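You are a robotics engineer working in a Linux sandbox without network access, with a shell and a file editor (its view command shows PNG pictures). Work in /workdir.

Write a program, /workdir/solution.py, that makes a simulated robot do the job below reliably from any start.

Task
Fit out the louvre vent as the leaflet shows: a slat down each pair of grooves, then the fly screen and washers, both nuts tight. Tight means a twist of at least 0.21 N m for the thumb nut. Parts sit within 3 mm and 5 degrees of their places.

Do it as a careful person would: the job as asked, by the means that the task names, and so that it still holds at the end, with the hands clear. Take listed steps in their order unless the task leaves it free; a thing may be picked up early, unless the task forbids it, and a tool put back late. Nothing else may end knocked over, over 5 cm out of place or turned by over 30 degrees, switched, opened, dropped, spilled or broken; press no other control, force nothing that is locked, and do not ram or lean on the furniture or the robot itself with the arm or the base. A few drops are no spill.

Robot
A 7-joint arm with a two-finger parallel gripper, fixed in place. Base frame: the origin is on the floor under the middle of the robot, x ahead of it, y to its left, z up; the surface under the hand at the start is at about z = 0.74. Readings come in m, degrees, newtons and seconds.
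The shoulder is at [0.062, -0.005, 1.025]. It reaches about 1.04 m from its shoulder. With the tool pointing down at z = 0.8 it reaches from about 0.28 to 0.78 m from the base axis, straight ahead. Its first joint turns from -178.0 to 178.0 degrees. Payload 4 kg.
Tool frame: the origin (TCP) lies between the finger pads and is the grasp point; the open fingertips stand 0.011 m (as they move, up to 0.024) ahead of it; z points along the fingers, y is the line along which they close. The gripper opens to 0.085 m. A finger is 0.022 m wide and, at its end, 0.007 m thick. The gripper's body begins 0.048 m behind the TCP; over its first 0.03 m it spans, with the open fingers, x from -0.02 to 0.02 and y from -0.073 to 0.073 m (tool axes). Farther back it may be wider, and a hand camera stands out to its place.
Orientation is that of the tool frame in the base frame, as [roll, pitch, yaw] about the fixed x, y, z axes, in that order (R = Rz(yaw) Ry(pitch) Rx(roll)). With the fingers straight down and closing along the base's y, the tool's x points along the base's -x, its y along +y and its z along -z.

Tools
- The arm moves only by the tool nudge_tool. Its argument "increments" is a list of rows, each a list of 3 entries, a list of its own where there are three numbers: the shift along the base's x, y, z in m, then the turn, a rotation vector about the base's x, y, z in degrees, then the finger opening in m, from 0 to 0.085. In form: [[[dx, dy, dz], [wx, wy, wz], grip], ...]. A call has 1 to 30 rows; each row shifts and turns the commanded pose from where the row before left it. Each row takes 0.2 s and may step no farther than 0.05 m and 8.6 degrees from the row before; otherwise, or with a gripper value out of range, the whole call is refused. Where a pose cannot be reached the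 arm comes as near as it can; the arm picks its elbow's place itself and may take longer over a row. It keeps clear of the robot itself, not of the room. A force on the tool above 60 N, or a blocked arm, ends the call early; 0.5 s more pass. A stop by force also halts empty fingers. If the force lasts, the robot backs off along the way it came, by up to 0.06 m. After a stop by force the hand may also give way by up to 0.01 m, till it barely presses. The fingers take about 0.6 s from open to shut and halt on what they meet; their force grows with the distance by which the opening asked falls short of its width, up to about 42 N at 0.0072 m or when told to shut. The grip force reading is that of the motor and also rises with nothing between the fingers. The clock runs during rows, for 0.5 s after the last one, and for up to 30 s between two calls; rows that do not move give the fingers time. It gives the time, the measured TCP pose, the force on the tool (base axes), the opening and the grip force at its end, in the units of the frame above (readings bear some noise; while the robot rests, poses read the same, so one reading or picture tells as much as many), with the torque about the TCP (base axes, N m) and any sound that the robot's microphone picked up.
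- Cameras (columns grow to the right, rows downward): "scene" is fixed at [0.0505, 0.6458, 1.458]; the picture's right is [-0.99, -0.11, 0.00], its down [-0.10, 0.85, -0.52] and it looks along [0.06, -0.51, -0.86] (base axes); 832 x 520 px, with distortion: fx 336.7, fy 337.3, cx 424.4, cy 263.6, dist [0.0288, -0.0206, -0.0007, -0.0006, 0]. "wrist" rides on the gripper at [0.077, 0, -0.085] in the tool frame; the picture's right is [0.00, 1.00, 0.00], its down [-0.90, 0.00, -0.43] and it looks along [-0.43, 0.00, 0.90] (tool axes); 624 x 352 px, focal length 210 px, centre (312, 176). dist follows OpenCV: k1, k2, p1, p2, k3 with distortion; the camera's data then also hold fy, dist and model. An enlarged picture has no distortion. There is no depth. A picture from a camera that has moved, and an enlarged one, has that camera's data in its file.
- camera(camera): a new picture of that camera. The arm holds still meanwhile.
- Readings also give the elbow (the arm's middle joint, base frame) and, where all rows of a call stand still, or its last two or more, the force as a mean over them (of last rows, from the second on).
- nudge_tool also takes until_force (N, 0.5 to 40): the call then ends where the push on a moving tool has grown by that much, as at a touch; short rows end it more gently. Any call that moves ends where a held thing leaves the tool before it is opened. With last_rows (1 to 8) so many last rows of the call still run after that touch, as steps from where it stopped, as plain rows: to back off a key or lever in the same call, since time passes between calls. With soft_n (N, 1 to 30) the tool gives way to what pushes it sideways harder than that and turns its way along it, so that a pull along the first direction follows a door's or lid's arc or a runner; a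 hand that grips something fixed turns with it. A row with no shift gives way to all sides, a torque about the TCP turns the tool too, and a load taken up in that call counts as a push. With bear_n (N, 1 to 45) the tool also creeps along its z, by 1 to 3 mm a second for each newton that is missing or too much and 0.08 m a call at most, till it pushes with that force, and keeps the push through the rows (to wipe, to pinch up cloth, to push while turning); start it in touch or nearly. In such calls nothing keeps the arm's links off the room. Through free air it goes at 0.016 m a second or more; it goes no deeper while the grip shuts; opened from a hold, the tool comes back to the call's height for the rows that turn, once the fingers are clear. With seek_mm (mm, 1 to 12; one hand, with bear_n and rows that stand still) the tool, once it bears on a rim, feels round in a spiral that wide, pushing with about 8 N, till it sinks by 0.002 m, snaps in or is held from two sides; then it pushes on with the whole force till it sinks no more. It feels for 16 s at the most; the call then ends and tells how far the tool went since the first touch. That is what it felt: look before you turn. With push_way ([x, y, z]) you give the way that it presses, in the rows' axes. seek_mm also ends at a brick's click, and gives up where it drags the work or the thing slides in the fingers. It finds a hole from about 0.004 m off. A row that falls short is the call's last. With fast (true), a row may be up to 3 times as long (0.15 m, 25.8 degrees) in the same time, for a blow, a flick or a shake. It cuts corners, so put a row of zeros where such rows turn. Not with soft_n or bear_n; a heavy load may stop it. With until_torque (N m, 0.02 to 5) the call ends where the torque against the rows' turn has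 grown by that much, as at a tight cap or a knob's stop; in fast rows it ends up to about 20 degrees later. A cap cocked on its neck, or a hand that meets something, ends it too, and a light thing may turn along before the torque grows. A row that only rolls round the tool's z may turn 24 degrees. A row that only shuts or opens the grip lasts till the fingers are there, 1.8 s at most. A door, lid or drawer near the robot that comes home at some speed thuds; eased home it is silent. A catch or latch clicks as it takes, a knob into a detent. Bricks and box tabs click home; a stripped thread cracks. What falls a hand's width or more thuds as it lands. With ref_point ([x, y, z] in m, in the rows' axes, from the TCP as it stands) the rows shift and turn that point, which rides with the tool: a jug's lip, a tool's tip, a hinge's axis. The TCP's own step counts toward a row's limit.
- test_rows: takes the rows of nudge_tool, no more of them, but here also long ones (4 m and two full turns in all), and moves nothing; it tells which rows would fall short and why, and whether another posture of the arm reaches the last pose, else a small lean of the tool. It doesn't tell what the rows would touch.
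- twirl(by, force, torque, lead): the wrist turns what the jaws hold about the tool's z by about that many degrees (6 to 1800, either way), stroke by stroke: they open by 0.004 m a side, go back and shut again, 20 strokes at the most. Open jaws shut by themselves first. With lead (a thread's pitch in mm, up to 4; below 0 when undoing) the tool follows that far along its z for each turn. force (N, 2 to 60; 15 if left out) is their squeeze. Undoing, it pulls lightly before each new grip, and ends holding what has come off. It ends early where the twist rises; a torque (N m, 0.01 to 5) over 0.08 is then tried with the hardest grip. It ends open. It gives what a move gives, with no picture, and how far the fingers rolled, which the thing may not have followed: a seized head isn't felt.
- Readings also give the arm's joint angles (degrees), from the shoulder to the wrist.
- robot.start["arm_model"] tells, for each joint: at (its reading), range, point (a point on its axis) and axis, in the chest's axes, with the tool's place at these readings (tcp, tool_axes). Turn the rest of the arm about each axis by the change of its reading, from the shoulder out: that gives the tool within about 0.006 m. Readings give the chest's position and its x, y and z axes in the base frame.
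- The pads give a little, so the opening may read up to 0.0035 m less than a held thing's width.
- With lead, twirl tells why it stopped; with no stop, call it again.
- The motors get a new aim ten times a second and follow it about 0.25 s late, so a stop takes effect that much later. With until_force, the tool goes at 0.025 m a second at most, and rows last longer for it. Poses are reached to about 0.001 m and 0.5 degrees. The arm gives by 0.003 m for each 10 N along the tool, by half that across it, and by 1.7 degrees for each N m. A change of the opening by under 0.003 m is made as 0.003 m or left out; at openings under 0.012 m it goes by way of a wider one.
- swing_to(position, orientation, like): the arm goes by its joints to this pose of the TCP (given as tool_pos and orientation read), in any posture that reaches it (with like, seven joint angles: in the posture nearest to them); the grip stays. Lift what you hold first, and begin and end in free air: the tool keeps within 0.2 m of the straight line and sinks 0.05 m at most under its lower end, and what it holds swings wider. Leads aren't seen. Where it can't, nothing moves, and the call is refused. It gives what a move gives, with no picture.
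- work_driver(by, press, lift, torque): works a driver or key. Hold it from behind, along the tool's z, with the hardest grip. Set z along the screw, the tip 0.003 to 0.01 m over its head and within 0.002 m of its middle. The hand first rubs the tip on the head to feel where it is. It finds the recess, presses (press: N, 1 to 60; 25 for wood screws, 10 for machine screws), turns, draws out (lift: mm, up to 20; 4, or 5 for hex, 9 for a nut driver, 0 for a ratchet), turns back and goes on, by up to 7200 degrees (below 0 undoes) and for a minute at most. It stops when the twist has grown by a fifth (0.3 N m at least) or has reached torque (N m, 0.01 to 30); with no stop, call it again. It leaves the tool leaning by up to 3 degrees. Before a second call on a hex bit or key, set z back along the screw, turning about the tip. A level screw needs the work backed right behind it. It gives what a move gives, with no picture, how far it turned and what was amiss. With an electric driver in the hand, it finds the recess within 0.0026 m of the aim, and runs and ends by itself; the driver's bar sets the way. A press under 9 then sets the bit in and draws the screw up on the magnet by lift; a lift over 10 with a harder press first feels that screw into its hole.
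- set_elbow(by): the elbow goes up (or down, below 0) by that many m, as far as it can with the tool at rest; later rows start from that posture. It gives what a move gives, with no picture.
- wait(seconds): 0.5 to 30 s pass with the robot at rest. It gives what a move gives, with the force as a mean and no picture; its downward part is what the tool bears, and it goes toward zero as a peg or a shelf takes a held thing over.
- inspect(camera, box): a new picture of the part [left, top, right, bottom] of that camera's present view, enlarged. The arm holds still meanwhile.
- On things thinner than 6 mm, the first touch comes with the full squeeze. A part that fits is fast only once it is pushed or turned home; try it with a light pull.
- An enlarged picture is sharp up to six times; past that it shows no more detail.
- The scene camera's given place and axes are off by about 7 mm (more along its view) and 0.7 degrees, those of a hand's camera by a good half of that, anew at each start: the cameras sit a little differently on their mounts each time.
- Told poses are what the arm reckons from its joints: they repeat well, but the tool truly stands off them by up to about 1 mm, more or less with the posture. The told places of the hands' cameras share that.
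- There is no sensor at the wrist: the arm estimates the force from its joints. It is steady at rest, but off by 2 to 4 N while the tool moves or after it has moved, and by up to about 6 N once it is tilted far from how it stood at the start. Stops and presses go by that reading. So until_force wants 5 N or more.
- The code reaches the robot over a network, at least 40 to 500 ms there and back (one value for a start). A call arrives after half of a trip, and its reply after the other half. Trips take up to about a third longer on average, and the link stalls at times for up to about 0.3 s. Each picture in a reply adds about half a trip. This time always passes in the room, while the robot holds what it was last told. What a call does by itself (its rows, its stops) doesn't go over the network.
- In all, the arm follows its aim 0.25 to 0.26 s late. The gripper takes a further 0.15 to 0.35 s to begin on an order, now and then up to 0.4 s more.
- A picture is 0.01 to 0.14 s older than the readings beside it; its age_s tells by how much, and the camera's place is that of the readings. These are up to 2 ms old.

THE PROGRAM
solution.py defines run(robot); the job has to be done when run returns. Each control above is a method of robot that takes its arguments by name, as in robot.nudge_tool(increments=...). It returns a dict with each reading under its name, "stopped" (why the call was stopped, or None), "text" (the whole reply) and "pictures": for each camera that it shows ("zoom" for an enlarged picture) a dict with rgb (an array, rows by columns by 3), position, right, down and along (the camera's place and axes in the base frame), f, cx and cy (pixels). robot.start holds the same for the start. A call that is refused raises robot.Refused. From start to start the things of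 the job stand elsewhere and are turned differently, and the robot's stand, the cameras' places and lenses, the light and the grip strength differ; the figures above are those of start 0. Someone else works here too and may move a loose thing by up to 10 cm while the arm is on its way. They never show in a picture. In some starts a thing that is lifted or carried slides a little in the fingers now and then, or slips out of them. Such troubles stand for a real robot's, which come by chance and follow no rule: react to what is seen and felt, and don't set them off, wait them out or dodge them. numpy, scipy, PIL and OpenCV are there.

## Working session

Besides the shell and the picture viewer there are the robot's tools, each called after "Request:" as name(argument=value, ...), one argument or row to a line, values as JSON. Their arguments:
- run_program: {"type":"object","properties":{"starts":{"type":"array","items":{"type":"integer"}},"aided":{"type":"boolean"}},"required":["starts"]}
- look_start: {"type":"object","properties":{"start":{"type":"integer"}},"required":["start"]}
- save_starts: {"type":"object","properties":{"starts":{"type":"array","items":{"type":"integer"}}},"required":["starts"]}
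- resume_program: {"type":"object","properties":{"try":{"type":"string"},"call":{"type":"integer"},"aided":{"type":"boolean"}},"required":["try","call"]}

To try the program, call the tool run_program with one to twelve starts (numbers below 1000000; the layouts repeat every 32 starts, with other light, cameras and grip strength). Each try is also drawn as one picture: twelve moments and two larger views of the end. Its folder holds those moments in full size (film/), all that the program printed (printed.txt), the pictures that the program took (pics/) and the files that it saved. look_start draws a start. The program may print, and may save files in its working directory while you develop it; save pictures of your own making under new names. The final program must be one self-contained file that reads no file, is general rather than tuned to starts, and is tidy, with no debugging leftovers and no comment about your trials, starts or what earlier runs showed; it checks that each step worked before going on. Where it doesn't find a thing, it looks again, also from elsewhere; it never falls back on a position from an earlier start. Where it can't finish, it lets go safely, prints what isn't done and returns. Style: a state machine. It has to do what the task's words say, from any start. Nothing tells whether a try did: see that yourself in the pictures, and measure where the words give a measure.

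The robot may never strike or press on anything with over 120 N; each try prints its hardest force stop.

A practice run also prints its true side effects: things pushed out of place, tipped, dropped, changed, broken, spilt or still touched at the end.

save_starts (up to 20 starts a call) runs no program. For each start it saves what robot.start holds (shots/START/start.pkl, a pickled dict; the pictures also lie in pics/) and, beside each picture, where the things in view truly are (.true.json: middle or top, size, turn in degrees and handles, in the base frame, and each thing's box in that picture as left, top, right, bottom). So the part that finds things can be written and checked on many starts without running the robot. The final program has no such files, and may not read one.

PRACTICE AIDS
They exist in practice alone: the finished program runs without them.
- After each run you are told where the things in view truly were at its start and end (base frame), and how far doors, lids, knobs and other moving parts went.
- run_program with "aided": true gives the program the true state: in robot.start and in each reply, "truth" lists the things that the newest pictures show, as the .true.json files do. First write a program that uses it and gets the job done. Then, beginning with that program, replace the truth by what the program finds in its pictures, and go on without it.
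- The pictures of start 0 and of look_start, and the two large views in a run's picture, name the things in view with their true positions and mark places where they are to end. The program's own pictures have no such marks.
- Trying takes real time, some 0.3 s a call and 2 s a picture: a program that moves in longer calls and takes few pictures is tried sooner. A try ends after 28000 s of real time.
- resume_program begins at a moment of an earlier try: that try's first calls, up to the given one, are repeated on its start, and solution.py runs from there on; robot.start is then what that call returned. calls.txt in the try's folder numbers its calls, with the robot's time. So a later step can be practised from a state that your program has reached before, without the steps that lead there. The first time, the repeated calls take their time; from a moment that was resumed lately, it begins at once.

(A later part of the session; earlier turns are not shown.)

```bash
cd /workdir && cat src/60_job.py | head -520
```

```text
# ---------------------------------------------------------------- the job

LOOK_GAP = 0.02
SAFE_HEIGHT = 0.10                             # over the table; nothing of the kit stands taller
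SEARCH_PATTERN = np.array([[0, 0]] + [along_bearing(a)[:2] for a in (0, 180, 60, 240, 120, 300)])
TRIES = 8                                      # setbacks in a row before the job is given up


def slid(pose):
    """Where a held thing may be, if it has slid down in the fingers."""
    return [pose.shifted(-drop * UP) for drop in (0, 0.003, 0.006, 0.009)]


class Job:
    """The state machine. Each state is a method that returns the next state, or raises a Setback."""

    def __init__(self, robot):
        self.arm = Arm(robot)
        self.bench = self.arm.bench
        self.calibrated = False
        self.vent = self.leaflet = self.rack = self.screen = None
        self.racked, self.strays = {}, {}      # slats that stand in the rack, or have fallen: name -> pose
        self.rings = {}                        # washers and nuts that lie about: name -> (kind, pose)
        self.seated = 0                        # slats in their grooves, counted from the near side
        self.screen_on = False
        self.washers_on, self.nuts_on, self.nuts_tight = [False] * 2, [False] * 2, [False] * 2
        self.fitting = None                    # the state that fits the thing in the hand
        self.checking = None                   # the state that checks the thing last let go
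        self.taken_at = None                   # the tool's pose where that thing was picked up
        self.setbacks = 0

    def undone(self):
        steps = {f"slat {i + 1}": i < self.seated for i in range(SLATS)}
        steps["fly screen"] = self.screen_on
        for i, side in enumerate(("left", "right")):
            steps.update({f"{side} washer": self.washers_on[i], f"{side} nut": self.nuts_on[i],
                          f"tightening the {side} nut": self.nuts_tight[i]})
        return [step for step, done in steps.items() if not done]

    def choose_step(self):
        if self.arm.load:
            return self.fitting
        if self.checking:
            return self.checking
        if self.seated < SLATS:
            return self.choose_slat if self.racked or self.strays else self.find_slats
        if not self.screen_on:
            return self.take_screen if self.screen else self.find_screen
        if not all(self.washers_on + self.nuts_on) and self.nuts_on == self.nuts_tight:
            self.kind = NUT if all(self.washers_on) else WASHER
            return self.take_ring if any(kind is self.kind for kind, _ in self.rings.values()) else self.find_rings
        return self.finish if all(self.nuts_tight) else self.tighten_nut

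    def step_done(self):
        self.setbacks, self.checking = 0, None
        self.set_vent(self.vent)
        return self.choose_step

    def picked_up(self, fitting, lift):
        self.fitting, self.taken_at = fitting, self.arm.pose
        if not self.arm.step(lift, stride=0.015, until_force=20):
            raise Setback("the part did not come up")
        return fitting

    # -- setbacks and the end

    def after_setback(self, trouble):
        print("setback:", trouble)
        note("SETBACK", str(trouble))  #dev
        self.setbacks += 1
        return self.recover if self.setbacks <= TRIES else self.give_up

    def back_off(self):
        arm = self.arm
        if not arm.load and arm.grip < arm.gap - 0.001:
            arm.jaws(min(arm.gap + 0.01, 0.085))
        arm.step(0.03 * (arm.held.R[:, 2] if arm.load else UP))
        arm.step(UP * max(0.0, self.bench.table + SAFE_HEIGHT + 0.06 - arm.pose.p[2]), stride=0.02)

    def recover(self):
        """Backs off, and forgets where things were: they may have been moved or dropped."""
        self.back_off()
        self.racked, self.strays, self.screen, self.rings = {}, {}, None, {}
        return self.find_vent if self.calibrated else self.survey

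    def give_up(self):
        """Sets down what is held where it was picked up."""
        arm = self.arm
        try:
            self.back_off()
            if arm.load:
                arm.travel(self.taken_at.shifted(SAFE_HEIGHT * UP), self.taken_at)
                arm.move(self.taken_at, until_force=8)
                arm.release(arm.gap + 0.008)
                self.back_off()
        except (Setback, arm.robot.Refused) as trouble:
            print("setback:", trouble)
        print("not done:", ", ".join(self.undone()))

    def finish(self):
        self.back_off()
        self.arm.look_at(self.vent.p, 0.3, self.vent.yaw)  #dev
        print("done: six slats, the fly screen and both washers are in place, and both nuts are tight")

    # -- finding the vent

    def set_vent(self, pose):
        self.vent = pose
        self.bench.put("vent", pose, VENT_BODY)
        for groove in range(self.seated):
            self.bench.put(f"slat seated {groove}", in_groove(pose, groove, 1, SLAT_SEATED), SLAT_BODY)
        if self.screen_on:
            self.bench.put("screen", pose.shifted(SCREEN_THICK * UP), SCREEN_BODY)
        for stud in (0, 1):
            if self.washers_on[stud]:
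                kind = NUT if self.nuts_on[stud] else WASHER
                self.bench.put(f"stud {stud}", on_stud(pose, stud, kind.rest), kind.body)

    def spot_vent(self, view, near, reach, yaws):
        """The vent's pose, one way round or the other, if its rim shows near a place."""
        for _, pose in search([view], VENT_RIM if self.screen_on else VENT, near, reach, yaws, count=3):
            fit = Fit([view], VENT_RIM, pose, (10, 10, 0.5 if self.calibrated else 10, 0, 0, 4), 10)
            if fit.support > 0.6 and fit.count > 100 and abs(fit.pose.p[2] - near[2]) < 0.03:
                return fit.pose
        return None

    def survey(self):
        arm = self.arm
        arm.grip = LOOK_GAP
        arm.step(UP * max(0.0, TABLE_Z + 0.38 - arm.pose.p[2]), stride=0.03)
        for azimuth in (10, -35, 55, -80, 100):
            spot = np.r_[arm.kin.shoulder[:2], TABLE_Z + VENT_HEIGHT] + 0.42 * along_bearing(azimuth)
            self.overviews = [arm.look_at(spot, 0.42, azimuth + 90)]
            vent = self.spot_vent(self.overviews[0], spot, 0.4, range(-90, 90, 2))
            if vent:
                self.set_vent(Pose.flat(*vent.p, azimuth + wrap(vent.yaw - azimuth, 180)))
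                return self.calibrate
        raise Setback("the vent is not to be seen")

    def find_vent(self):
        arm = self.arm
        for distance, turned in ((0.36, 0), (0.42, 60), (0.42, -60)):
            arm.look_at(self.vent.p, distance, self.vent.yaw + turned)
            view = self.look_past_load()
            vent = self.spot_vent(view, self.vent.p, 0.16, self.vent.yaw + np.arange(-50, 51, 2))
            if vent:
                self.set_vent(vent)
                self.find_leaflet([view])
                return self.choose_step
        raise Setback("the vent is not to be seen")

    def find_leaflet(self, views):
        behind = self.vent.out([0.25, 0, -VENT_HEIGHT])
        found = search(views, LEAFLET, behind, 0.2, self.vent.yaw + np.arange(-30, 31, 2), count=3)
        fit = found and best_fit(views, LEAFLET, [pose for _, pose in found], LEVEL, 8)
        if fit and fit.support > (0.7 if self.calibrated else 0.4):
            self.leaflet = fit.pose
            self.bench.put("leaflet", fit.pose, LEAFLET_BODY)

    def calibrate(self):
        """Views of the vent from several sides tell how the camera sits on the hand."""
        arm, views = self.arm, self.overviews
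        views.append(arm.look_at(self.vent.out([0.08, 0, 0]), 0.42, self.vent.yaw))
        self.find_leaflet(views[-1:])
        outward = arm.kin.azimuth(self.vent.p)
        for heading, tilt, aside in [(-80, 30, 0), (-80, 5, 0), (-45, -15, 0), (-30, 0, -0.16), (0, -20, 0),
                                     (0, 25, 0), (30, 0, 0.16), (45, -15, 0), (80, 10, 0)]:
            pose = arm.view_from(self.vent.out([0, aside, 0]), 0.28, outward + heading, tilt)
            if arm.can_stand(pose):
                arm.travel(pose)
                views.append(arm.look())
        fit = Fit(views, VENT_RIM, self.vent, (10, 10, 10, 0, 0, 4), 14, arm.mount)
        fit = Fit(views, VENT, self.facing_top(views, fit), (10, 10, 10, 0, 0, 4), 3, fit.mount)
        note("mount", fit.mount, "vent", fit.pose.p, fit.pose.yaw, len(views))  #dev
        if fit.support < 0.8 or len(views) < 5:
            raise Setback("the views of the vent do not agree")
        arm.mount = fit.mount
        for view in views:
            view.camera = view.told.adjusted(arm.mount)
        self.bench.table = fit.pose.p[2] - VENT_HEIGHT
        self.set_vent(fit.pose)
        self.find_leaflet(views)
        self.calibrated = True
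        return self.step_done

    @staticmethod
    def facing_top(views, fit):
        """Of the vent's two ways round, the one whose grooves fall on the dark lines in its walls."""
        grooves = np.array([in_groove(Pose([0, 0, 0]), groove, side, depth).out([VENT_INNER[1], 0, -SLAT_WIDE])
                            for groove in range(SLATS) for side in (1, -1) for depth in (0.02, 0.03, 0.04)])

        def brightness(vent):
            shades = []
            for view in views:
                view.camera = view.told.adjusted(fit.mount)
                rgb, seen = view.colours(vent.out(grooves))
                facing = (vent.into(view.camera.p)[1] - grooves[:, 1]) * -np.sign(grooves[:, 1]) > 0.08
                shades += list(rgb[seen & facing].mean(1) / view.level)
            note("groove shade", np.mean(shades))  #dev
            return np.mean(shades)

        return min((fit.pose * Pose.flat(0, 0, 0, yaw) for yaw in (0, 180)), key=brightness)

    def look_past_load(self):
        arm = self.arm
        through_mesh = arm.load and arm.load[1] is SCREEN_BOX
        view = arm.look(blur=1.6 if through_mesh else 0.7)
        for box in SCREEN_BARS if through_mesh else [arm.load[1]] if arm.load else []:
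            view.cover(arm.held.out(corners(box, 0.002)))
        return view

    def measure_vent(self, view=None):
        """Measures the vent anew from where the hand is, as the arm's reckoning varies with its posture."""
        view = view or self.look_past_load()
        if self.screen_on:
            view.cover(self.vent.shifted(SCREEN_THICK * UP).out(corners(SCREEN_BOX * [0.97, 0.97, 1])))
        fit = Fit([view], VENT_RIM if self.screen_on else VENT, self.vent, (3, 3, 0.5, 0, 0, 1), 4)
        if fit.support < 0.6 or fit.doubt[:2].max() > 0.5:
            raise Setback("the vent is not where it was")
        self.set_vent(fit.pose)

    def hide_leaflet(self, view):
        """Leaves the leaflet with its pictures out of a search."""
        if self.leaflet:
            points = self.bench.bodies["leaflet"]
            view.cover(points[view.depth(points) > 0.02])
        return view

    def hide_known(self, view):
        view.cover(self.vent.out(corners(VENT_BOX)))
        return self.hide_leaflet(view)

    # -- slats

    def note_slat(self, slats, pose):
        name = f"slat loose {len(self.racked) + len(self.strays)}"
        slats[name] = pose
        self.bench.put(name, pose, SLAT_BODY)

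    def red_patches(self, views):
        return RedPatches([self.hide_leaflet(view) for view in views], self.bench.named("slat"), self.vent)

    def find_slats(self):
        """Looks for slats in the rack and then, if some are missing, all round."""
        arm, bench = self.arm, self.bench
        top = np.r_[self.vent.p[:2], bench.table + SLAT_RACKED]
        middle = self.rack.p if self.rack else RedPatches(list(map(self.hide_known, self.overviews))).densest(top, 0.6)[0]
        top[:2] = middle[:2]
        views = [self.hide_leaflet(view) for view in arm.look_round(top, 0.36)]
        bench.remove("slat loose")
        for slat in racked_slats(views, top):
            self.note_slat(self.racked, slat)
        if len(self.racked) == SLATS:
            self.rack = Pose.flat(*np.mean([slat.p[:2] for slat in self.racked.values()], 0), bench.table, slat.yaw)
            bench.put("rack", self.rack, RACK_BODY)
        for spot in [top, *self.vent.out([[0, 0, 0], [0.05, -0.3, 0], [0.2, 0.45, 0], [0.25, 0.15, 0]])]:
            while self.seated + len(self.racked) + len(self.strays) < SLATS:
                views = views or [arm.look_at(spot, 0.42)]
                near, amount = self.red_patches(views).densest(np.r_[spot[:2], bench.table + 0.03], 0.3)
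                note("red at", near, amount)  #dev
                stray = amount > 0.05 and self.red_patches(arm.look_round(near, 0.3)).stray_slat(near, bench.table)
                if not stray:
                    break
                self.note_slat(self.strays, stray)
            views = None
        note("slats", len(self.racked), len(self.strays))  #dev
        if not (self.racked or self.strays):
            raise Setback("no slat is to be seen")
        return self.choose_step

    def choose_slat(self):
        """Fallen slats come first: by their faces if a finger gets under them, else by their edges."""
        arm = self.arm
        for plan, state in ((lambda: plan_slat(arm, self.vent, self.seated, self.strays), self.take_stray),
                            (lambda: plan_edge_grip(arm, self.vent, self.strays), self.take_by_edges),
                            (lambda: plan_slat(arm, self.vent, self.seated, self.racked), self.take_slat)):
            self.plan = plan()
            if self.plan:
                note("plan", self.seated, self.plan.name, self.plan.dev)  #dev
                return state
        raise Setback("no slat can be brought to its grooves")

    def slat_taken(self, fitting, lift):
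        self.bench.remove(self.plan.name)
        for slats in (self.racked, self.strays):
            slats.pop(self.plan.name, None)
        self.along, self.squarings = 0.0, 0
        return self.picked_up(fitting, lift)

    def take_by_edges(self):
        arm, plan = self.arm, self.plan
        above, take = (plan.face * Pose(back * UP) * plan.grip for back in (0.06, 0))
        arm.jaws(SLAT_SPAN)
        arm.travel(above, take)
        if not (arm.move(take, stride=0.006, until_force=10) and arm.settle(take, 0.0004)):
            raise Setback("the fingers met something over the fallen slat")
        arm.jaws(0.0)
        if abs(arm.gap - SLAT_WIDE) > 0.004:
            raise Setback("the fingers did not close on the fallen slat")
        arm.hold(arm.pose * plan.grip.inverse(), SLAT_FACE_BOX)
        return self.slat_taken(self.lay_out_slat, SLAT_LIFT * UP)

    def lay_out_slat(self):
        arm = self.arm

        def hand(height):
            return arm.carrying(laid_out(self.vent, self.plan.heading).shifted(height * UP))

        arm.travel(hand(0.05), hand(0))
        arm.move(hand(0.02), until_force=10)
        arm.move(hand(0), stride=0.003, until_force=10)
        arm.release(SLAT_SPAN)
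        arm.step(0.05 * UP)
        self.strays[self.plan.name] = laid_out(self.vent, self.plan.heading) * SLAT_FACE.inverse()
        self.bench.put(self.plan.name, self.strays[self.plan.name], SLAT_BODY)
        return self.choose_step

    def take_stray(self):
        """The jaws go over the upper edge of a slat that leans or lies, and right it as they shut and rise."""
        arm, plan = self.arm, self.plan
        above, take = (plan.slat * plan.seat * Pose(back * UP) * plan.grip for back in (0.06, 0))
        arm.jaws(plan.opening)
        arm.travel(above, take)
        if not (arm.move(take, stride=0.006, until_force=10) and arm.settle(take, 0.0006)):
            raise Setback("the fingers met something over the fallen slat")
        arm.jaws(0.0)
        note("scoop", arm.gap, arm.force)  #dev
        rise = SLAT_WIDE * max(0.0, (plan.slat * plan.seat).R[2, 2] - plan.slat.R[2, 2])
        arm.step(rise * UP, stride=0.002)
        note("scoop", arm.gap, arm.force)  #dev
        if not 0.003 < arm.gap < 0.009:
            raise Setback("the fingers did not close on the fallen slat")
        arm.hold(arm.pose * plan.grip.inverse(), SLAT_BOX)
        self.held_true = False
        return self.slat_taken(self.carry_slat, SLAT_LIFT * UP)

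    def take_slat(self):
        arm, plan = self.arm, self.plan
        grip = plan.seat * plan.grip
        over = (plan.slat * grip).shifted(0.05 * UP)
        ahead = SLAT_HALF - grip.out(CAMERA.p)[0] - 0.17 * max(0.0, plan.grip.R[0, 2] - 0.55)
        places = [over.shifted(share * ahead * plan.slat.R[:, 0]) for share in (1, 0.6, 0.3, 0)]
        arm.travel(next(pose for pose in places if pose is places[-1] or arm.kin.posture(pose, over)[1] > 6), over)
        arm.jaws(plan.opening)
        wide = arm.look()
        found = search([wide], SLAT, plan.slat.p, 0.02, plan.slat.yaw + np.arange(-3, 3.1, 0.5), 0.0015)
        fit = found and Fit([wide], SLAT, found[0][1], LEVEL, 2.5)
        if not fit or fit.support < 0.7:
            raise Setback("the slat is not where it was")
        views = [wide, arm.zoom(fit.pose.out(SLAT_END))]
        fit = Fit(views, SLAT, fit.pose, LEVEL, 2)
        if fit.support < 0.7 or fit.doubt[0] > 0.2:
            raise Setback("the slat is not where it was")
        slat, take = fit.pose, fit.pose * grip
        arm.move(take.shifted(0.03 * UP), stride=0.02)
        if not (arm.move(take, until_force=8) and arm.settle(take, 0.0005)):
            raise Setback("the fingers met something over the slat")
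        last = [arm.look(), arm.zoom(slat.out(SLAT_END))]
        if Fit(last, SLAT, slat, (1, 1, 0, 0, 0, 0.5), 2).support < 0.7:
            raise Setback("the slat is not where it was")
        slat = Fit(views + last, SLAT, slat, (2, 2, 0.7, 0, 0, 1), 1.5).pose
        arm.jaws(0.0)
        if not 0.003 < arm.gap < 0.009:
            raise Setback("the fingers did not close on the slat")
        self.hold_slat(slat)
        return self.slat_taken(self.carry_slat, SLAT_LIFT * arm.held.R[:, 2])

    def hold_slat(self, slat):
        """Notes how a slat of known height lies in the fingers. Its end shows how far out it reaches."""
        arm = self.arm
        held = arm.pose.inverse() * slat
        along = unit(held.R[:, 0] * [1, 0, 1])
        arm.load = (Pose(held.p * [1, 0, 1], np.c_[along, [0, -1, 0], np.cross(along, [0, -1, 0])]), SLAT_BOX)
        arm.hold(arm.held * Pose([self.slat_end() or 0.0, 0, 0]))
        self.held_true = True

    def slat_end(self):
        """How much farther out than reckoned the held slat's end shows, as it does when it rises."""
        arm = self.arm
        view = arm.zoom(arm.held.out(SLAT_END))
        fits = (Fit([view], SLAT, arm.held * Pose([x, 0, 0]), (5, 1, 0, 0, 0, 0), 4) for x in (0, -0.006, 0.006))
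        return next((arm.held.into(fit.pose.p)[0] for fit in fits if fit.doubt[0] < 0.1 and fit.support > 0.6), None)

    def carry_slat(self):
        arm, plan = self.arm, self.plan
        arm.travel(*map(arm.carrying, way_into_groove(self.vent, plan.groove, plan.side)))
        self.measure_vent()
        shift = self.slat_end()
        note("slat shift", shift and shift * 1e3)  #dev
        return self.insert_slat if self.held_true and shift is not None and abs(shift) < SLAT_STIRRED else self.square_slat

    def insert_slat(self):
        arm, plan = self.arm, self.plan

        def hand(depth):
            return arm.carrying(in_groove(self.vent, plan.groove, plan.side, depth, self.along))

        arm.move(hand(-0.012), until_force=10)
        self.measure_vent()
        arm.move(hand(-0.005), until_force=10)
        arm.settle(hand(-0.005), point=arm.load[0].out([0, 0, -SLAT_WIDE]))
        deepest = release_depth(self.bench, self.vent, plan.groove, plan.side, arm.load[0].inverse())
        for depth, stirred in ((0.003, SLAT_STIRRED), (max(deepest, 0.02), 2 * SLAT_STIRRED)):
            arm.move(hand(depth), until_force=12)
            reached = -in_groove(self.vent, plan.groove, plan.side, 0).into(arm.held.p)[2]
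            rise = self.slat_end()
            note("enter", self.along * 1e3, depth, "at", reached * 1e3, "rise", rise and rise * 1e3, arm.force)  #dev
            if rise is None or abs(rise) > stirred or reached < 0.7 * depth - 0.002:
                if rise and abs(rise) > stirred:       # the end that lands on the vent's face tips up
                    self.along = np.clip(self.along - 0.0007 * np.sign(rise), -0.002, 0.002)
                arm.move(hand(-0.02))
                return self.square_slat
        away = hand(-0.012)
        arm.release(SLAT_RELEASE)
        self.checking, self.pressed = self.check_slat, False
        arm.move(away)
        arm.step(0.03 * UP)
        return self.check_slat

    def square_slat(self):
        """A slat that has shifted in the fingers is pressed on the flats beside its grooves.
        That levels it and brings its edges to a known height."""
        arm, plan = self.arm, self.plan
        foot = in_groove(self.vent.shifted(SLAT_STAND * self.vent.R[:, 0]), plan.groove, plan.side, -0.0021)
        up, across = foot.R[:, 2], self.vent.R[:, 0]
        self.squarings += 1
        if self.squarings % 6 == 0:
            raise Setback("the slat does not enter its grooves")
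        arm.move(arm.carrying(foot.shifted(0.018 * up)), until_force=12)
        for _ in range(4):
            before = arm.pose.p
            touched = not arm.step(-0.024 * up, stride=0.002, until_force=13)
            note("press", touched, foot.into(arm.held.p) * 1e3, arm.force)  #dev
            if touched and (before - arm.pose.p) @ up < 0.0008:
                break
        else:
            raise Setback("the slat does not come to rest on the vent")
        self.hold_slat(foot.shifted(-across * arm.pose.into(foot.p)[1] / (across @ arm.pose.R[:, 1])))
        note("squared", foot.into(arm.held.p) * 1e3, (arm.load[0] * plan.grip).p * 1e3)  #dev
        arm.step(0.01 * up)
        return self.insert_slat

    def check_slat(self):
        """Sees whether the slat has slid home."""
        arm = self.arm
        heading = self.vent.yaw + 90 * np.sign(wrap(arm.pose.yaw - self.vent.yaw))
        self.measure_vent(arm.look_at(self.vent.out([0.05, 0, 0]), 0.3, heading))
        self.proud = self.slat_height(arm.zoom(self.vent.out([GROOVE_U[self.seated], 0, 0]), 1.8), self.seated)
        note("height", self.seated, self.proud and self.proud * 1e3)  #dev
        if self.proud is not None and self.proud < 0.0025:
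            self.seated += 1
            return self.step_done
        if self.proud is not None and not self.pressed:
            return self.press_slat
        self.checking = None
        raise Setback("the slat is not down its grooves")

    def slat_height(self, view, groove):
        """How far the higher end of the slat in a pair of grooves is from home, or None without a slat."""
        home = in_groove(self.vent, groove, 1, SLAT_SEATED)
        for rise in np.arange(0, 0.026, 0.005):
            fit = Fit([view], SLAT_BROW, home * Pose(rise * UP), (0, 0.2, 4, 0, 2, 0), 2)
            rgb, seen = view.colours(fit.pose.out(grid((-0.09, 0, 0), (0.09, 0, 0))))
            height = home.into(fit.pose.out([SLAT_END, -SLAT_END]))[:, 2].max()
            if fit.support > 0.8 and fit.count > 20 and height < 0.03 and np.percentile(redness(rgb[seen]), 10) > 0.12:
                return height
        return None

    def press_slat(self):
        """Pushes a slat that has stuck on down its grooves, with the shut fingers."""
        arm, self.pressed = self.arm, True
        home = in_groove(self.vent, self.seated, 1, SLAT_SEATED)
        axes = hand_axes(self.vent.yaw + 90 * np.sign(wrap(arm.pose.yaw - self.vent.yaw)))
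        above, down = (Pose(home.out(rise * UP) + fingertip(0) * UP, axes) for rise in (self.proud + 0.015, 0))
        arm.jaws(0.0)
        arm.travel(above.shifted(0.03 * UP), down)
        arm.move(above, until_force=10)
        arm.move(down, stride=0.004, until_force=12)
        arm.step(0.05 * UP)
        return self.check_slat

    # -- the screen

    def find_screen(self):
        arm = self.arm
        middle = self.vent.out([0, 0, SCREEN_THICK - VENT_HEIGHT])
        view = self.hide_known(arm.look_at(self.vent.out([0, -0.2, 0]), 0.45))
        for _, pose in search([view], SCREEN, middle, 0.65, range(-90, 90, 2), count=2):
            fit = Fit([view], SCREEN, pose, LEVEL, 6)
            if fit.support > 0.55:
                self.screen = fit.pose
                self.bench.put("screen", fit.pose, SCREEN_BODY)
                return self.choose_step
        raise Setback("the screen is not to be seen")

    def take_screen(self):
        arm = self.arm
        ways = []
        for flip, lean in itertools.product((0, 180), (0, 10, 20)):
            screen = self.screen * Pose.flat(0, 0, 0, flip)
            axes = hand_axes(0, lean)
            grip = Pose([0, 0, 0.002 + 0.011 * abs(axes[2, 0]) - fingertip(0) * axes[2, 2]], axes)
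            slack = arm.kin.posture((screen * grip).shifted(0.11 * UP), screen * grip)[1]
            ways.append((min(slack, 25) - 0.5 * lean - 0.02 * abs(wrap(screen.yaw - self.vent.yaw)), screen, grip))
        _, screen, grip = max(ways, key=lambda way: way[0])
        arm.travel((screen * grip).shifted(0.09 * UP), screen * grip)
        arm.jaws(0.04)
        fit = Fit([arm.look()], SCREEN + SCREEN_HOLES, screen, (10, 10, 2, 1, 1, 4), 6)
        if fit.support < 0.55:
            raise Setback("the screen is not where it was")
        take = fit.pose * grip
        arm.move(take.shifted(0.03 * UP))
        if not (arm.move(take, until_force=8) and arm.settle(take, 0.0005)):
            raise Setback("the fingers met something over the screen")
        fit = Fit([arm.look()], SCREEN + SCREEN_HOLES, fit.pose, (3, 3, 2, 1, 1, 2), 3)
        if fit.support < 0.55:
            raise Setback("the screen is not where it was")
        arm.jaws(0.0)
        if not 0.010 < arm.gap < 0.017:
            raise Setback("the fingers did not close on the handle")
```

```bash
cd /workdir && sed -n 520,720p src/60_job.py
```

```text
            raise Setback("the fingers did not close on the handle")
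        arm.hold(fit.pose, SCREEN_BOX)
        self.bench.remove("screen")
        self.screen = None
        return self.picked_up(self.fit_screen, 0.11 * UP)

    def screen_in_hand(self):
        arm, outline = self.arm, SCREEN + SCREEN_HOLES
        wide = arm.look()
        fit = best_fit([wide], outline, slid(arm.held), (2, 0.7, 3, 0.5, 3, 0.5), 4)
        views = [wide] + [arm.zoom(fit.pose.out([0, v, 0])) for v in STUD_V]
        fit = Fit(views, outline, fit.pose, (2, 1, 2, 1, 2, 1), 1.5)
        if fit.support < 0.7:
            raise Setback("the screen is not in the hand")
        note("screen moved", (arm.held.inverse() * fit.pose).p * 1e3, rotvec((arm.held.inverse() * fit.pose).R))  #dev
        arm.hold(fit.pose)

    def fit_screen(self):
        arm = self.arm

        def hand(height, off=(0, 0)):
            return arm.carrying(self.vent * Pose([*off, height + SCREEN_THICK]))

        arm.travel(hand(STUD_HEIGHT + 0.04), hand(0))
        for off in SEARCH_PATTERN * 0.002:
            self.screen_in_hand()
            self.measure_vent()
            arm.move(hand(STUD_HEIGHT + 0.005, off), until_force=10)
            arm.settle(hand(STUD_HEIGHT + 0.005, off))
            arm.move(hand(STUD_HEIGHT - 0.01, off), stride=0.004, until_force=7)
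            note("enter", off, (self.vent.inverse() * arm.held).p * 1e3, arm.force)  #dev
            if self.vent.into(arm.held.p)[2] - SCREEN_THICK < STUD_HEIGHT - 0.007:
                break
            arm.move(hand(STUD_HEIGHT + 0.03, off))
        else:
            raise Setback("the screen does not go over the studs")
        arm.move(hand(-0.001, off), until_force=8)
        note("down", (self.vent.inverse() * arm.held).p * 1e3, arm.force)  #dev
        arm.release(0.03)
        arm.step(0.08 * UP)
        return self.check_screen

    def check_screen(self):
        place = self.vent.shifted(SCREEN_THICK * UP)
        fit = Fit([self.arm.look()], SCREEN, place, (2, 2, 4, 2, 2, 1), 4)
        edges = corners(SCREEN_BOX)
        if fit.support < 0.6 or abs(fit.pose.out(edges) - place.out(edges)).max() > 0.003:
            raise Setback("the screen does not lie flat on the vent")
        self.screen_on = True
        return self.step_done

    # -- washers and nuts

    def find_rings(self):
        arm = self.arm
        missing = self.washers_on.count(False) + self.nuts_on.count(False)
        self.rings = {}
        self.bench.remove("ring")
        for u, v in [(0.17, -0.08), (0.15, -0.33), (-0.02, -0.3), (0.17, 0.15), (0.3, -0.35), (0, 0.3), (-0.1, -0.5)]:
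            if len(self.rings) >= missing:
                break
            spot = self.vent.out([u, v, -VENT_HEIGHT])
            wide = self.hide_known(arm.look_at(spot, 0.36))
            for kind in (NUT, WASHER):
                for score, pose in search([wide], kind.disc, spot + kind.height * UP, 0.25, cell=0.002, count=4):
                    if score < 0.5 or any(np.linalg.norm(pose.p - ring.p) < 0.02 for _, ring in self.rings.values()):
                        continue
                    fit = best_fit([arm.zoom(pose.p)], kind.outline, kind.turns(pose), (5, 5, 0, 0, 0, kind.pitch // 10 * 3), 6)
                    note("ring", kind.name, score, fit.support, fit.pose.p)  #dev
                    if fit.support > 0.65 and fit.count > 40:
                        name = f"ring {len(self.rings)}"
                        self.rings[name] = (kind, fit.pose)
                        self.bench.put(name, fit.pose, kind.body)
        if not any(kind is self.kind for kind, _ in self.rings.values()):
            raise Setback(f"no {self.kind.name} is to be seen")
        return self.choose_step

    def take_ring(self):
        arm, kind = self.arm, self.kind
        self.stud = (self.nuts_on if kind is NUT else self.washers_on).index(False)
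        name, ring = next((name, ring) for name, (other, ring) in self.rings.items() if other is kind)
        ring, grip, self.heading = plan_ring(arm, self.vent, kind, name, ring, self.stud)
        note("plan", kind.name, ring.yaw, grip.p, self.heading)  #dev
        arm.travel((ring * grip).shifted(0.09 * UP), ring * grip)
        arm.jaws(kind.opening)
        for rise, reach in ((0.02, 6), (0, 3), (None, 3)):
            fit = Fit([self.hide_known(arm.zoom(ring.p, 5))], kind.outline, ring, (4, 4, 0.5, 0, 0, kind.pitch // 10), reach)
            if fit.support < 0.6:
                raise Setback(f"the {kind.name} is not where it was")
            ring = fit.pose
            if rise is not None and not arm.move((ring * grip).shifted(rise * UP), until_force=8):
                raise Setback(f"the fingers met something over the {kind.name}")
            if rise == 0:
                arm.settle(ring * grip, 0.0005)
        arm.jaws(kind.squeeze)
        note("gripped", arm.gap)  #dev
        if abs(arm.gap - 2 * kind.radius) > 0.0035:
            raise Setback(f"the fingers did not close on the {kind.name}")
        arm.hold(ring, kind.box)
        self.bench.remove(name)
        del self.rings[name]
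        self.ring_in_hand()
        return self.picked_up(self.fit_ring, 0.09 * UP)

    def ring_in_hand(self):
        arm, kind = self.arm, self.kind
        fit = best_fit([arm.zoom(arm.held.p, 5)], kind.outline, slid(arm.held), (1, 1, 2, 0, 4, kind.pitch // 10), 2)
        if fit.support < 0.6:
            raise Setback(f"the {kind.name} does not show in the hand")
        note("ring moved", (arm.held.inverse() * fit.pose).p * 1e3, rotvec((arm.held.inverse() * fit.pose).R), fit.support)  #dev
        arm.hold(fit.pose)

    def measure_stud(self, stud):
        self.measure_vent()
        tip = on_stud(self.vent, stud, STUD_HEIGHT)
        fit = Fit([self.arm.zoom(tip.p)], STUD_TIP, tip, (1.5, 1.5, 0, 0, 0, 0), 1.2)
        if fit.support > 0.7 and fit.count > 30:
            self.set_vent(self.vent.shifted(fit.pose.p - tip.p))

    def fit_ring(self):
        arm, kind, stud = self.arm, self.kind, self.stud
        tip = STUD_HEIGHT + kind.height

        def hand(height, off=(0, 0)):
            return arm.carrying(on_stud(self.vent, stud, height, self.heading) * Pose([*off, 0]))

        arm.travel(hand(tip + 0.035), hand(kind.rest))
        for off in SEARCH_PATTERN * 0.0012:
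            self.ring_in_hand()
            self.measure_stud(stud)
            arm.move(hand(tip + 0.003, off), until_force=10)
            arm.settle(hand(tip + 0.003, off), point=arm.load[0].p)
            arm.move(hand(tip - 0.007, off), stride=0.003, until_force=6)
            note("enter", off, (on_stud(self.vent, stud, tip, self.heading).inverse() * arm.held).p * 1e3, arm.force)  #dev
            if self.vent.into(arm.held.p)[2] < tip - 0.005:
                break
            arm.move(hand(tip + 0.035, off))
        else:
            raise Setback(f"the {kind.name} does not go onto its stud")
        arm.move(hand(kind.rest, off), until_force=6)
        note("down", (on_stud(self.vent, stud, kind.rest, self.heading).inverse() * arm.held).p * 1e3, arm.force)  #dev
        self.placed = arm.held
        arm.release(kind.opening)
        arm.step(0.04 * UP)
        return self.check_ring

    def ring_height(self, kind, stud, expected):
        """How high over the vent the top of a ring is that sits on a stud, or None if it does not."""
        place = on_stud(self.vent, stud, expected, self.arm.pose.yaw)
        starts = [pose.shifted(rise * UP) for pose in kind.turns(place) for rise in (0, 0.004, -0.004)]
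        fit = best_fit([self.arm.zoom(place.p)], kind.outline, starts, (0.7, 0.7, 4, 0, 2, kind.pitch // 10 * 3), 3)
        note("ring height", kind.name, place.into(fit.pose.p) * 1e3, fit.support)  #dev
        on_axis = fit.support > 0.6 and np.linalg.norm(place.into(fit.pose.p)[:2]) < 0.003
        return self.vent.into(fit.pose.p)[2] if on_axis else None

    def check_ring(self):
        kind = self.kind
        height = self.ring_height(kind, self.stud, kind.rest)
        if height is None:
            raise Setback(f"the {kind.name} is not on its stud")
        (self.nuts_on if kind is NUT else self.washers_on)[self.stud] = True
        self.nut_height = height
        return self.step_done

    def tighten_nut(self):
        arm = self.arm
        stud = next(i for i in (0, 1) if self.nuts_on[i] and not self.nuts_tight[i])

        def hand(height):
            return on_stud(self.vent, stud, height, self.vent.yaw - 90 * np.sign(STUD_V[stud])) * ring_grip(NUT, 0)

        arm.travel(hand(NUT.rest + 0.045), hand(NUT_HOME))
        arm.jaws(NUT.opening)
        if not (arm.move(hand(self.nut_height), until_force=8) and arm.settle(hand(self.nut_height))):
            raise Setback("the fingers met something over the nut")
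        for _ in range(5):
            arm.read(arm.robot.twirl(by=1800, lead=1.0, torque=NUT_TORQUE))
            note("twirl", hand(NUT_HOME).into(arm.pose.p) * 1e3)  #dev
            if arm.stopped:
                break
        tight = "torque asked" in (arm.stopped or "")
        arm.jaws(NUT.opening)
        arm.step(0.04 * UP)
        self.nut_height = self.ring_height(NUT, stud, NUT_HOME + 0.001)
        self.nuts_on[stud] = self.nut_height is not None
        if not (self.nuts_on[stud] and tight and self.nut_height < NUT_HOME + 0.002):
            raise Setback("the nut is not yet down and tight")
        self.nuts_tight[stud] = True
        return self.step_done


def run(robot):
    job = Job(robot)
    state = job.survey
    while state:
        note("STATE", state.__name__)  #dev
        try:
            state = state()
        except (Setback, robot.Refused) as trouble:
            state = job.after_setback(trouble)
            state = dev_hook(job, state, trouble)  #dev
```

```bash
cd /workdir && cat src/40_move.py src/50_plan.py
```

```text
# ---------------------------------------------------------------- moving and looking

class Setback(Exception):
    """A step did not go as planned."""


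class Arm:
    """The robot's controls, and its latest readings."""

    def __init__(self, robot):
        self.robot = robot
        self.kin = Kinematics(robot.start)
        self.bench = Bench(self.kin.shoulder)
        self.mount = np.zeros(6)
        self.load = None                       # the held thing: its pose in the tool's axes, and its box
        self.offsets = [np.zeros(6)]           # of the tool's readings from the places told with the pictures
        self.read(robot.start)
        self.grip = min(self.gap, 0.085)
        self.wide = self.view(robot.start["pictures"]["wrist"])

    def read(self, reply):
        self.reading = Pose(reply["tool_pos"], turn("xyz", reply["orientation"]))
        offset = np.median(self.offsets, 0)
        self.pose = Pose(self.reading.p + offset[:3], from_rotvec(offset[3:]) @ self.reading.R)
        self.joints = np.array(reply["joint angles"])
        self.gap = reply["finger_gap"]
        self.force = np.array(reply["contact_force"])
        self.stopped = reply["stopped"]
        if self.load and (self.gap < self.grip + 0.0005 or "left the tool" in (self.stopped or "")):
            self.load = None
            raise Setback("the part slipped out of the fingers")
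        return not self.stopped

    # -- short straight moves; each tells whether it ran to its end

    def step(self, shift, spin=(0, 0, 0), stride=0.012, **options):
        count = int(max(1, np.ceil(np.linalg.norm(shift) / stride), np.ceil(np.linalg.norm(spin) / 5)))
        row = [(np.array(shift) / count).tolist(), (np.array(spin) / count).tolist(), float(self.grip)]
        return all(self.read(self.robot.nudge_tool(increments=[row] * min(30, count - done), **options))
                   for done in range(0, count, 30))

    def move(self, goal, share=1.0, **options):
        shift, spin = goal.p - self.pose.p, rotvec(goal.R @ self.pose.R.T)
        return self.step(share * shift, share * spin, **options) and self.is_at(goal)

    def is_at(self, goal):
        return np.linalg.norm(goal.p - self.pose.p) < 0.005 and np.linalg.norm(rotvec(goal.R @ self.pose.R.T)) < 3

    def settle(self, goal, within=0.0003, point=(0, 0, 0)):
        """Works off what friction leaves of a move, until a point of the tool is where it should be."""
        for _ in range(6):
            if (np.linalg.norm(goal.out(point) - self.pose.out(point)) < within
                    and np.linalg.norm(rotvec(goal.R @ self.pose.R.T)) < within * 800):
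                break
            if not self.move(goal, 0.6):
                return False
        return True

    def jaws(self, opening):
        self.grip = opening
        self.step((0, 0, 0))
        if abs(self.gap - opening) > 0.0015:
            self.read(self.robot.wait(seconds=0.5))

    def release(self, opening):
        self.load = None
        self.jaws(opening)

    @property
    def held(self):
        """Where the held thing is."""
        return self.pose * self.load[0]

    def hold(self, pose, box=None):
        """Notes where the held thing is found to be."""
        self.load = (self.pose.inverse() * pose, self.load[1] if box is None else box)

    def carrying(self, pose):
        """The tool's pose that puts the held thing at a pose."""
        return pose * self.load[0].inverse()

    # -- long moves

    def clearance(self, pose, points):
        """Room round the hand and its load at a pose."""
        room = self.bench.clearance(pose, hand_boxes(self.gap), points)
        if self.load:
            room = min(room, self.bench.clearance(pose * self.load[0], self.load[1][None], points))
        return room

    def detours(self, goal):
        """Rows of poses toward a goal: straight, then ever higher, and nearer to or farther from the robot."""
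        first, last = (Rotation.from_matrix(pose.R * [1, -1, -1]).as_euler("ZXY", degrees=True)
                       for pose in (self.pose, goal))
        change = wrap(last - first)
        for lift, out in [(0, 0), (0.03, 0), (0.03, 0.04), (0.07, 0), (0.07, 0.06), (0.07, -0.06), (0.13, 0),
                          (0.13, 0.09), (0.13, -0.1), (0.2, 0), (0.2, -0.15), (0.3, -0.1)]:
            for swept in (change + [full, 0, 0] for full in (0, -360, 360) if abs(change[0] + full) < 420):
                shares = np.linspace(0, 1, 4 + int(np.abs(swept).max() / 25 + np.linalg.norm(goal.p - self.pose.p) / 0.2))
                if lift:
                    shares = np.r_[0, np.linspace(0.03, 0.97, len(shares)), 1]
                poses = []
                for share in shares[1:-1]:
                    p = self.pose.p + share * (goal.p - self.pose.p) + lift * UP
                    poses.append(Pose(p + out * np.sin(np.pi * share) * along_bearing(self.kin.azimuth(p)),
                                      turn("ZXY", first + share * swept) * [1, -1, -1]))
                yield [self.pose, *poses, goal]

    def smoothest(self, poses, beyond):
        """The postures through a row of poses that turn the joints least and end well, with their cost."""
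        ways, costs = [[self.joints]], np.zeros(1)
        for pose in poses:
            q, slack = self.kin.choices(pose, *(beyond if pose is poses[-1] else ()))
            jump = np.abs(q[:, None] - [way[-1] for way in ways])
            total = np.where(jump.max(2) < 60, costs + 0.02 * jump.sum(2), np.inf)
            ways = [ways[i] + [posture] for i, posture in zip(total.argmin(1), q)]
            costs = np.where(slack > 2, total.min(1) + 0.3 * np.maximum(8 - slack, 0), np.inf)
        costs -= self.kin.merit(slack)
        return costs.min(), ways[costs.argmin()]

    def route(self, goal, *beyond):
        """Poses and postures by which the hand and its load get to a goal with room round them."""
        points = self.bench.points()
        rooms = [self.clearance(pose, points) for pose in (self.pose, goal)]

        def is_clear(a, b):
            return np.abs(b - a).max() < 60 and all(
                self.clearance(self.kin.tool(q), points)
                > min(0.025, *(room - 0.004 + 0.0004 * np.abs(q - end).max() for end, room in zip((way[0], way[-1]), rooms)))
                for q in np.linspace(a, b, 3 + int(np.abs(b - a).max() / 3))[1:])

        ways = [(*self.smoothest(poses[1:], beyond), poses) for poses in self.detours(goal)]
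        for cost, way, poses in sorted(ways, key=lambda way: way[0]):
            if np.isfinite(cost) and all(map(is_clear, way, way[1:])):
                stops = [0]
                for i in range(1, len(way) - 1):
                    if not is_clear(way[stops[-1]], way[i + 1]):
                        stops.append(i)
                return [(poses[i], way[i]) for i in stops[1:] + [-1]]
        return None

    def travel(self, goal, *beyond):
        """Goes through free air to a pose, in a posture that also suits the poses beyond it."""
        route = self.route(goal, *beyond)
        if not route:
            raise Setback("no clear way to the next place")
        self.follow(route)

    def follow(self, route):
        for pose, q in route:
            self.swing(pose, q)
        note("travel", pose.p, "q", np.round(q).astype(int), "legs", len(route), "off", int(abs(self.joints - q).max()))  #dev

    def swing(self, goal, posture):
        angles = Rotation.from_matrix(goal.R).as_euler("xyz", degrees=True)
        try:
            arrived = self.read(self.robot.swing_to(position=goal.p.tolist(), orientation=angles.tolist(),
                                                    like=posture.tolist()))
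        except self.robot.Refused:
            note("swing refused", self.joints, posture)  #dev
            arrived = self.move(goal, stride=0.025)
        if not (arrived and self.is_at(goal)):
            raise Setback("a move was cut short")

    # -- pictures

    def view_from(self, point, distance, heading, tilt=0.0):
        """The tool's pose from which a point shows above the fingers, `tilt` degrees off straight down."""
        axes = hand_axes(heading, CAMERA_LEAN + tilt - 14)
        return Pose(point - distance * hand_axes(heading, tilt)[:, 2] - axes @ CAMERA.p, axes)

    def can_stand(self, pose):
        return self.kin.posture(pose)[1] > 8 and self.clearance(pose, self.bench.points()) > 0.03

    def try_look(self, pose):
        route = self.can_stand(pose) and self.route(pose)
        if not route:
            return None
        self.follow(route)
        return self.look()

    def look_at(self, point, distance, *headings):
        """Goes to where the camera looks down on a point as nearly as it can, and takes a picture."""
        outward = self.kin.azimuth(point)
        for tilt, heading in itertools.product((0, 10, -10, 20, -20, 30), (*headings, outward)):
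            view = self.try_look(self.view_from(point, distance, heading, tilt))
            if view:
                return view
        raise Setback("no place to look from")

    def look_round(self, point, distance):
        """Pictures of a point from the left, from the right, from this side and from as far over as may be."""
        views, outward = [], self.kin.azimuth(point)
        for choices in ([(-75, 25), (-55, 28), (-35, 32)], [(0, -12), (0, 0), (0, 10), (0, 18)],
                        [(0, 32), (0, 22), (0, -25)], [(75, 25), (55, 28), (35, 32)]):
            tries = (self.try_look(self.view_from(point, distance, outward + turned, tilt)) for turned, tilt in choices)
            views += itertools.islice(filter(None, tries), 1)
        return views or [self.look_at(point, distance)]

    def view(self, picture, blur=0.7):
        """Takes in a picture. All places are reckoned as the pictures tell them, the tool's too."""
        view = View(picture, self.mount, self.gap, blur)
        self.pose = view.tool
        self.offsets.append(np.r_[self.pose.p - self.reading.p, rotvec(self.pose.R @ self.reading.R.T)])
        note("view", view=view)  #dev
        return view

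    def look(self, blur=0.7):
        return self.view(self.robot.camera(camera="wrist")["pictures"]["wrist"], blur)

    def zoom(self, point, times=6.0):
        """An enlarged picture round a point."""
        half = self.wide.size / times / 2
        middle = np.clip(self.wide.project(point, (self.pose * CAMERA).adjusted(self.mount)), half, self.wide.size - half)
        box = np.round([*(middle - half), *(middle + half)]).astype(int).tolist()
        return self.view(self.robot.inspect(camera="wrist", box=box)["pictures"]["zoom"])
# ---------------------------------------------------------------- choosing grips

SLAT_OPENING = 0.022
SLAT_RELEASE = 0.013
SLAT_SPAN = 0.066                              # the opening for a grip across its width
SLAT_BITES = (0.022, 0.016)                    # how far the pads reach over a slat's edge
SLAT_LIFT = 0.08
SLAT_END = np.array([SLAT_HALF - 0.008, 0, 0])
SLAT_STAND = 0.017                             # from a groove's mouth to the middle of the flat beside it
SLAT_LAID = 0.113                              # u of the middle of a fallen slat that is laid on the vent
SLAT_STIRRED = 0.0004                          # a held slat whose end shows this far off has moved
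SLAT_SEATED = 0.0575                           # its lower edge down the groove, when home


def in_groove(vent, groove, side, depth, along=0.0):
    """A slat with its x toward `side` of v and its lower edge `depth` down a pair of grooves."""
    mouth = Pose([GROOVE_U[groove], 0, 0], turn("y", -GROOVE_TILT) @ turn("z", 90 * side))
    return vent * mouth * Pose([along, 0, SLAT_WIDE - depth])


def way_into_groove(vent, groove, side):
    """A slat clear over the studs, then just over the mouths, then well down the grooves."""
    over = in_groove(vent, groove, side, -0.012)
    return over.shifted(0.035 * UP), over, in_groove(vent, groove, side, 0.03)


def slat_grip(lean, offset, bite):
    """The tool's pose in a slat's axes. Leaning along the slat takes the wrist off the robot's body."""
    axes = hand_axes(0, lean)
    return Pose([-offset, 0, fingertip(0) * -axes[2, 2] + 0.011 * abs(axes[2, 0]) - bite], axes)


def release_depth(bench, vent, groove, side, grip):
    """How deep the hand can take a slat, or 0 if that is not deep enough."""
    points = bench.points()
    return next((depth for depth in np.arange(0.036, 0.019, -0.002) if bench.clearance(
        in_groove(vent, groove, side, depth) * grip, hand_boxes(SLAT_RELEASE), points) > 0.002), 0)


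def canted(cant, bite):
    """Jaws that meet a slat `cant` degrees askew turn it as they shut. Gives where it will be in them,
    in its present axes, and the opening that takes it in."""
    gap = (SLAT_THICK + bite * np.sin(np.radians(abs(cant)))) / np.cos(np.radians(cant))
    side = np.array([0, np.sign(cant) / 2, 0])
    return Pose(SLAT_THICK * side, turn("x", cant)) * Pose(-gap * side), max(SLAT_OPENING, gap + 0.01)


def ways_round(slat):
    """The poses that stand for the same slat, with neither long edge that points down as the upper one."""
    poses = (slat * Pose(-SLAT_WIDE / 2 * UP, turn("xz", angles)) * Pose(SLAT_WIDE / 2 * UP)
             for angles in itertools.product((0, 180), repeat=2))
    return [pose for pose in poses if pose.R[2, 2] > -0.2]


def face_take(arm, slat, grip, bite, points):
    """The least canted way to get the jaws over a slat's upper edge: (cant, posture, slack), or None."""
    tilt = np.degrees(np.arccos(np.clip(slat.R[2, 2], -1, 1)))
    righting = [cant * -np.sign(slat.R[2, 1]) for cant in range(20, 61, 5) if cant < tilt]
    for cant in [0, 4, -4, 8, -8, 12, -12] + righting:
        seat, opening = canted(cant, bite)
        way = [slat * seat * Pose(back * UP) * grip for back in (0, 0.015, 0.03, 0.06)]
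        q, slack = arm.kin.posture(way[0], way[-1], way[0].shifted(SLAT_LIFT * UP))
        if slack > 8 and all(arm.bench.clearance(tool, hand_boxes(opening), points) > 0.002 for tool in way):
            return cant, q, slack
    return None


def plan_slat(arm, vent, groove, slats):
    """Which of some slats goes into a groove and how it is held by its faces, or None."""
    best, plan, points = -np.inf, None, arm.bench.points()
    for lean, offset, bite in itertools.product(range(20, 61, 5), (0.0, 0.02, 0.04, 0.06), SLAT_BITES):
        if offset > 0.002 * (lean - 20):       # the slat's far end has to stay in the picture
            continue
        grip = slat_grip(lean, offset, bite)
        for side in (1, -1):
            put, put_slack = arm.kin.posture(*(pose * grip for pose in way_into_groove(vent, groove, side)))
            depth = put_slack > 4 and release_depth(arm.bench, vent, groove, side, grip)
            base = min(put_slack, 16) + 1500 * min(depth, 0.026) + 700 * bite - 60 * offset - 0.1 * lean
            for name in slats if depth and base + 16 > best else ():
                for slat in ways_round(slats[name]):
                    take = face_take(arm, slat, grip, bite, points)
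                    if take:
                        cant, q, slack = take
                        merit = base + min(slack, 16) - 8 * abs(cant) ** 0.5 - 0.02 * np.abs(put - q).sum()
                        if merit > best:
                            seat, opening = canted(cant, bite)
                            best, plan = merit, SimpleNamespace(name=name, slat=slat, seat=seat, opening=opening,
                                                                grip=grip, groove=groove, side=side)
                            plan.dev = (lean, offset, bite, cant, depth, slack, np.abs(put - q).max())  #dev
    return plan


def laid_out(vent, heading):
    """The upper face of a slat that lies across the far end of the vent, with room under its near edge."""
    return vent * Pose.flat(SLAT_LAID, 0, SLAT_THICK, heading)


def plan_edge_grip(arm, vent, slats):
    """How one of some slats that lie more or less flat is held across its width, or None."""
    kin, bench = arm.kin, arm.bench
    best, plan = -np.inf, None
    for name, slat in slats.items():
        points = bench.points(name)
        face = max((slat * Pose.flat(0, 0, 0, yaw) * SLAT_FACE for yaw in (0, 180)), key=lambda face: face.R[2, 2])
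        if face.p[2] < bench.table + SLAT_THICK + 0.003:
            face = Pose.flat(*face.p[:2], bench.table + SLAT_THICK, face.yaw)
        for flip, lean, bite, offset in itertools.product((0, 180), (0, 12, 25), (0.011, 0.008, 0.0052),
                                                          np.arange(-0.1, 0.101, 0.005)):
            merit = 2000 * bite - 0.5 * lean - 200 * abs(offset)
            axes = hand_axes(0, lean)
            grip = Pose([offset, 0, fingertip(SLAT_WIDE) * -axes[2, 2] + 0.011 * abs(axes[2, 0]) - bite], axes)
            start = face * Pose.flat(0, 0, 0, flip)
            way = [start * Pose(back * UP) * grip for back in (0, 0.02, 0.06)]
            if (merit + 16 > best and bench.clearance(way[0], hand_boxes(SLAT_WIDE), points) > 0.0005
                    and all(bench.clearance(tool, hand_boxes(SLAT_SPAN), points) > 0.0025 for tool in way)):
                q, slack = kin.posture(*way, way[0].shifted(SLAT_LIFT * UP))
                for heading in (90, -90) if slack > 8 else ():
                    laid = laid_out(vent, heading) * grip
                    put, put_slack = kin.posture(laid.shifted(0.06 * UP), laid)
                    total = merit + min(slack, put_slack, 16) - 0.02 * np.abs(put - q).sum()
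                    if put_slack > 6 and total > best:
                        best, plan = total, SimpleNamespace(name=name, face=start, grip=grip, heading=heading)
                        plan.dev = (lean, bite, offset, slack, put_slack)  #dev
    return plan


def ring_grip(kind, lean):
    """The tool's pose in a ring's axes, with the pads' lowest corner just over the ring's underside."""
    axes = hand_axes(0, lean)
    corner = axes @ [-0.011 * np.sign(lean), 0, fingertip(2 * kind.radius)]
    inset = -np.sign(lean) * max(0.005, 0.011 - 0.0004 * abs(lean))
    return Pose([inset, 0, 0.002 - kind.height] - corner, axes)


def on_stud(vent, stud, height, heading=0.0):
    return Pose.flat(*vent.out([0, STUD_V[stud], height]), heading)


def plan_ring(arm, vent, kind, name, ring, stud):
    """The ring's pose with a side toward each pad, the tool's pose in its axes, and its heading on the stud."""
    kin, bench = arm.kin, arm.bench
    hand, points = hand_boxes(kind.opening), bench.points(name)
    for lean in (0, 8, -8, 16, 24, -16, 32):
        grip, takes, puts = ring_grip(kind, lean), [], []
        for turned in np.arange(0, 360, max(kind.pitch, 15)):
            pose = ring * Pose.flat(0, 0, 0, turned)
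            way = [(pose * grip).shifted(rise * UP) for rise in (0.09, 0.04, 0.02, 0)]
            slack = kin.posture(*way)[1]
            room = min(bench.clearance(tool, hand, points, table=False) for tool in way) if slack > 6 else 0
            if room > 0.005:
                takes.append((min(slack, 25) + 1500 * min(room, 0.025) - 0.03 * abs(wrap(pose.yaw - kin.azimuth(ring.p))), pose))
        for heading in vent.yaw + np.array([-90, 90]) * np.sign(STUD_V[stud]):
            if kin.posture(*(on_stud(vent, stud, h, heading) * grip for h in (0.09, kind.rest)))[1] > 8:
                puts.append(heading)
        if takes and puts:
            return max(takes, key=lambda take: take[0])[1], grip, puts[0]
    raise Setback(f"the hand has no room round the {kind.name}")
```

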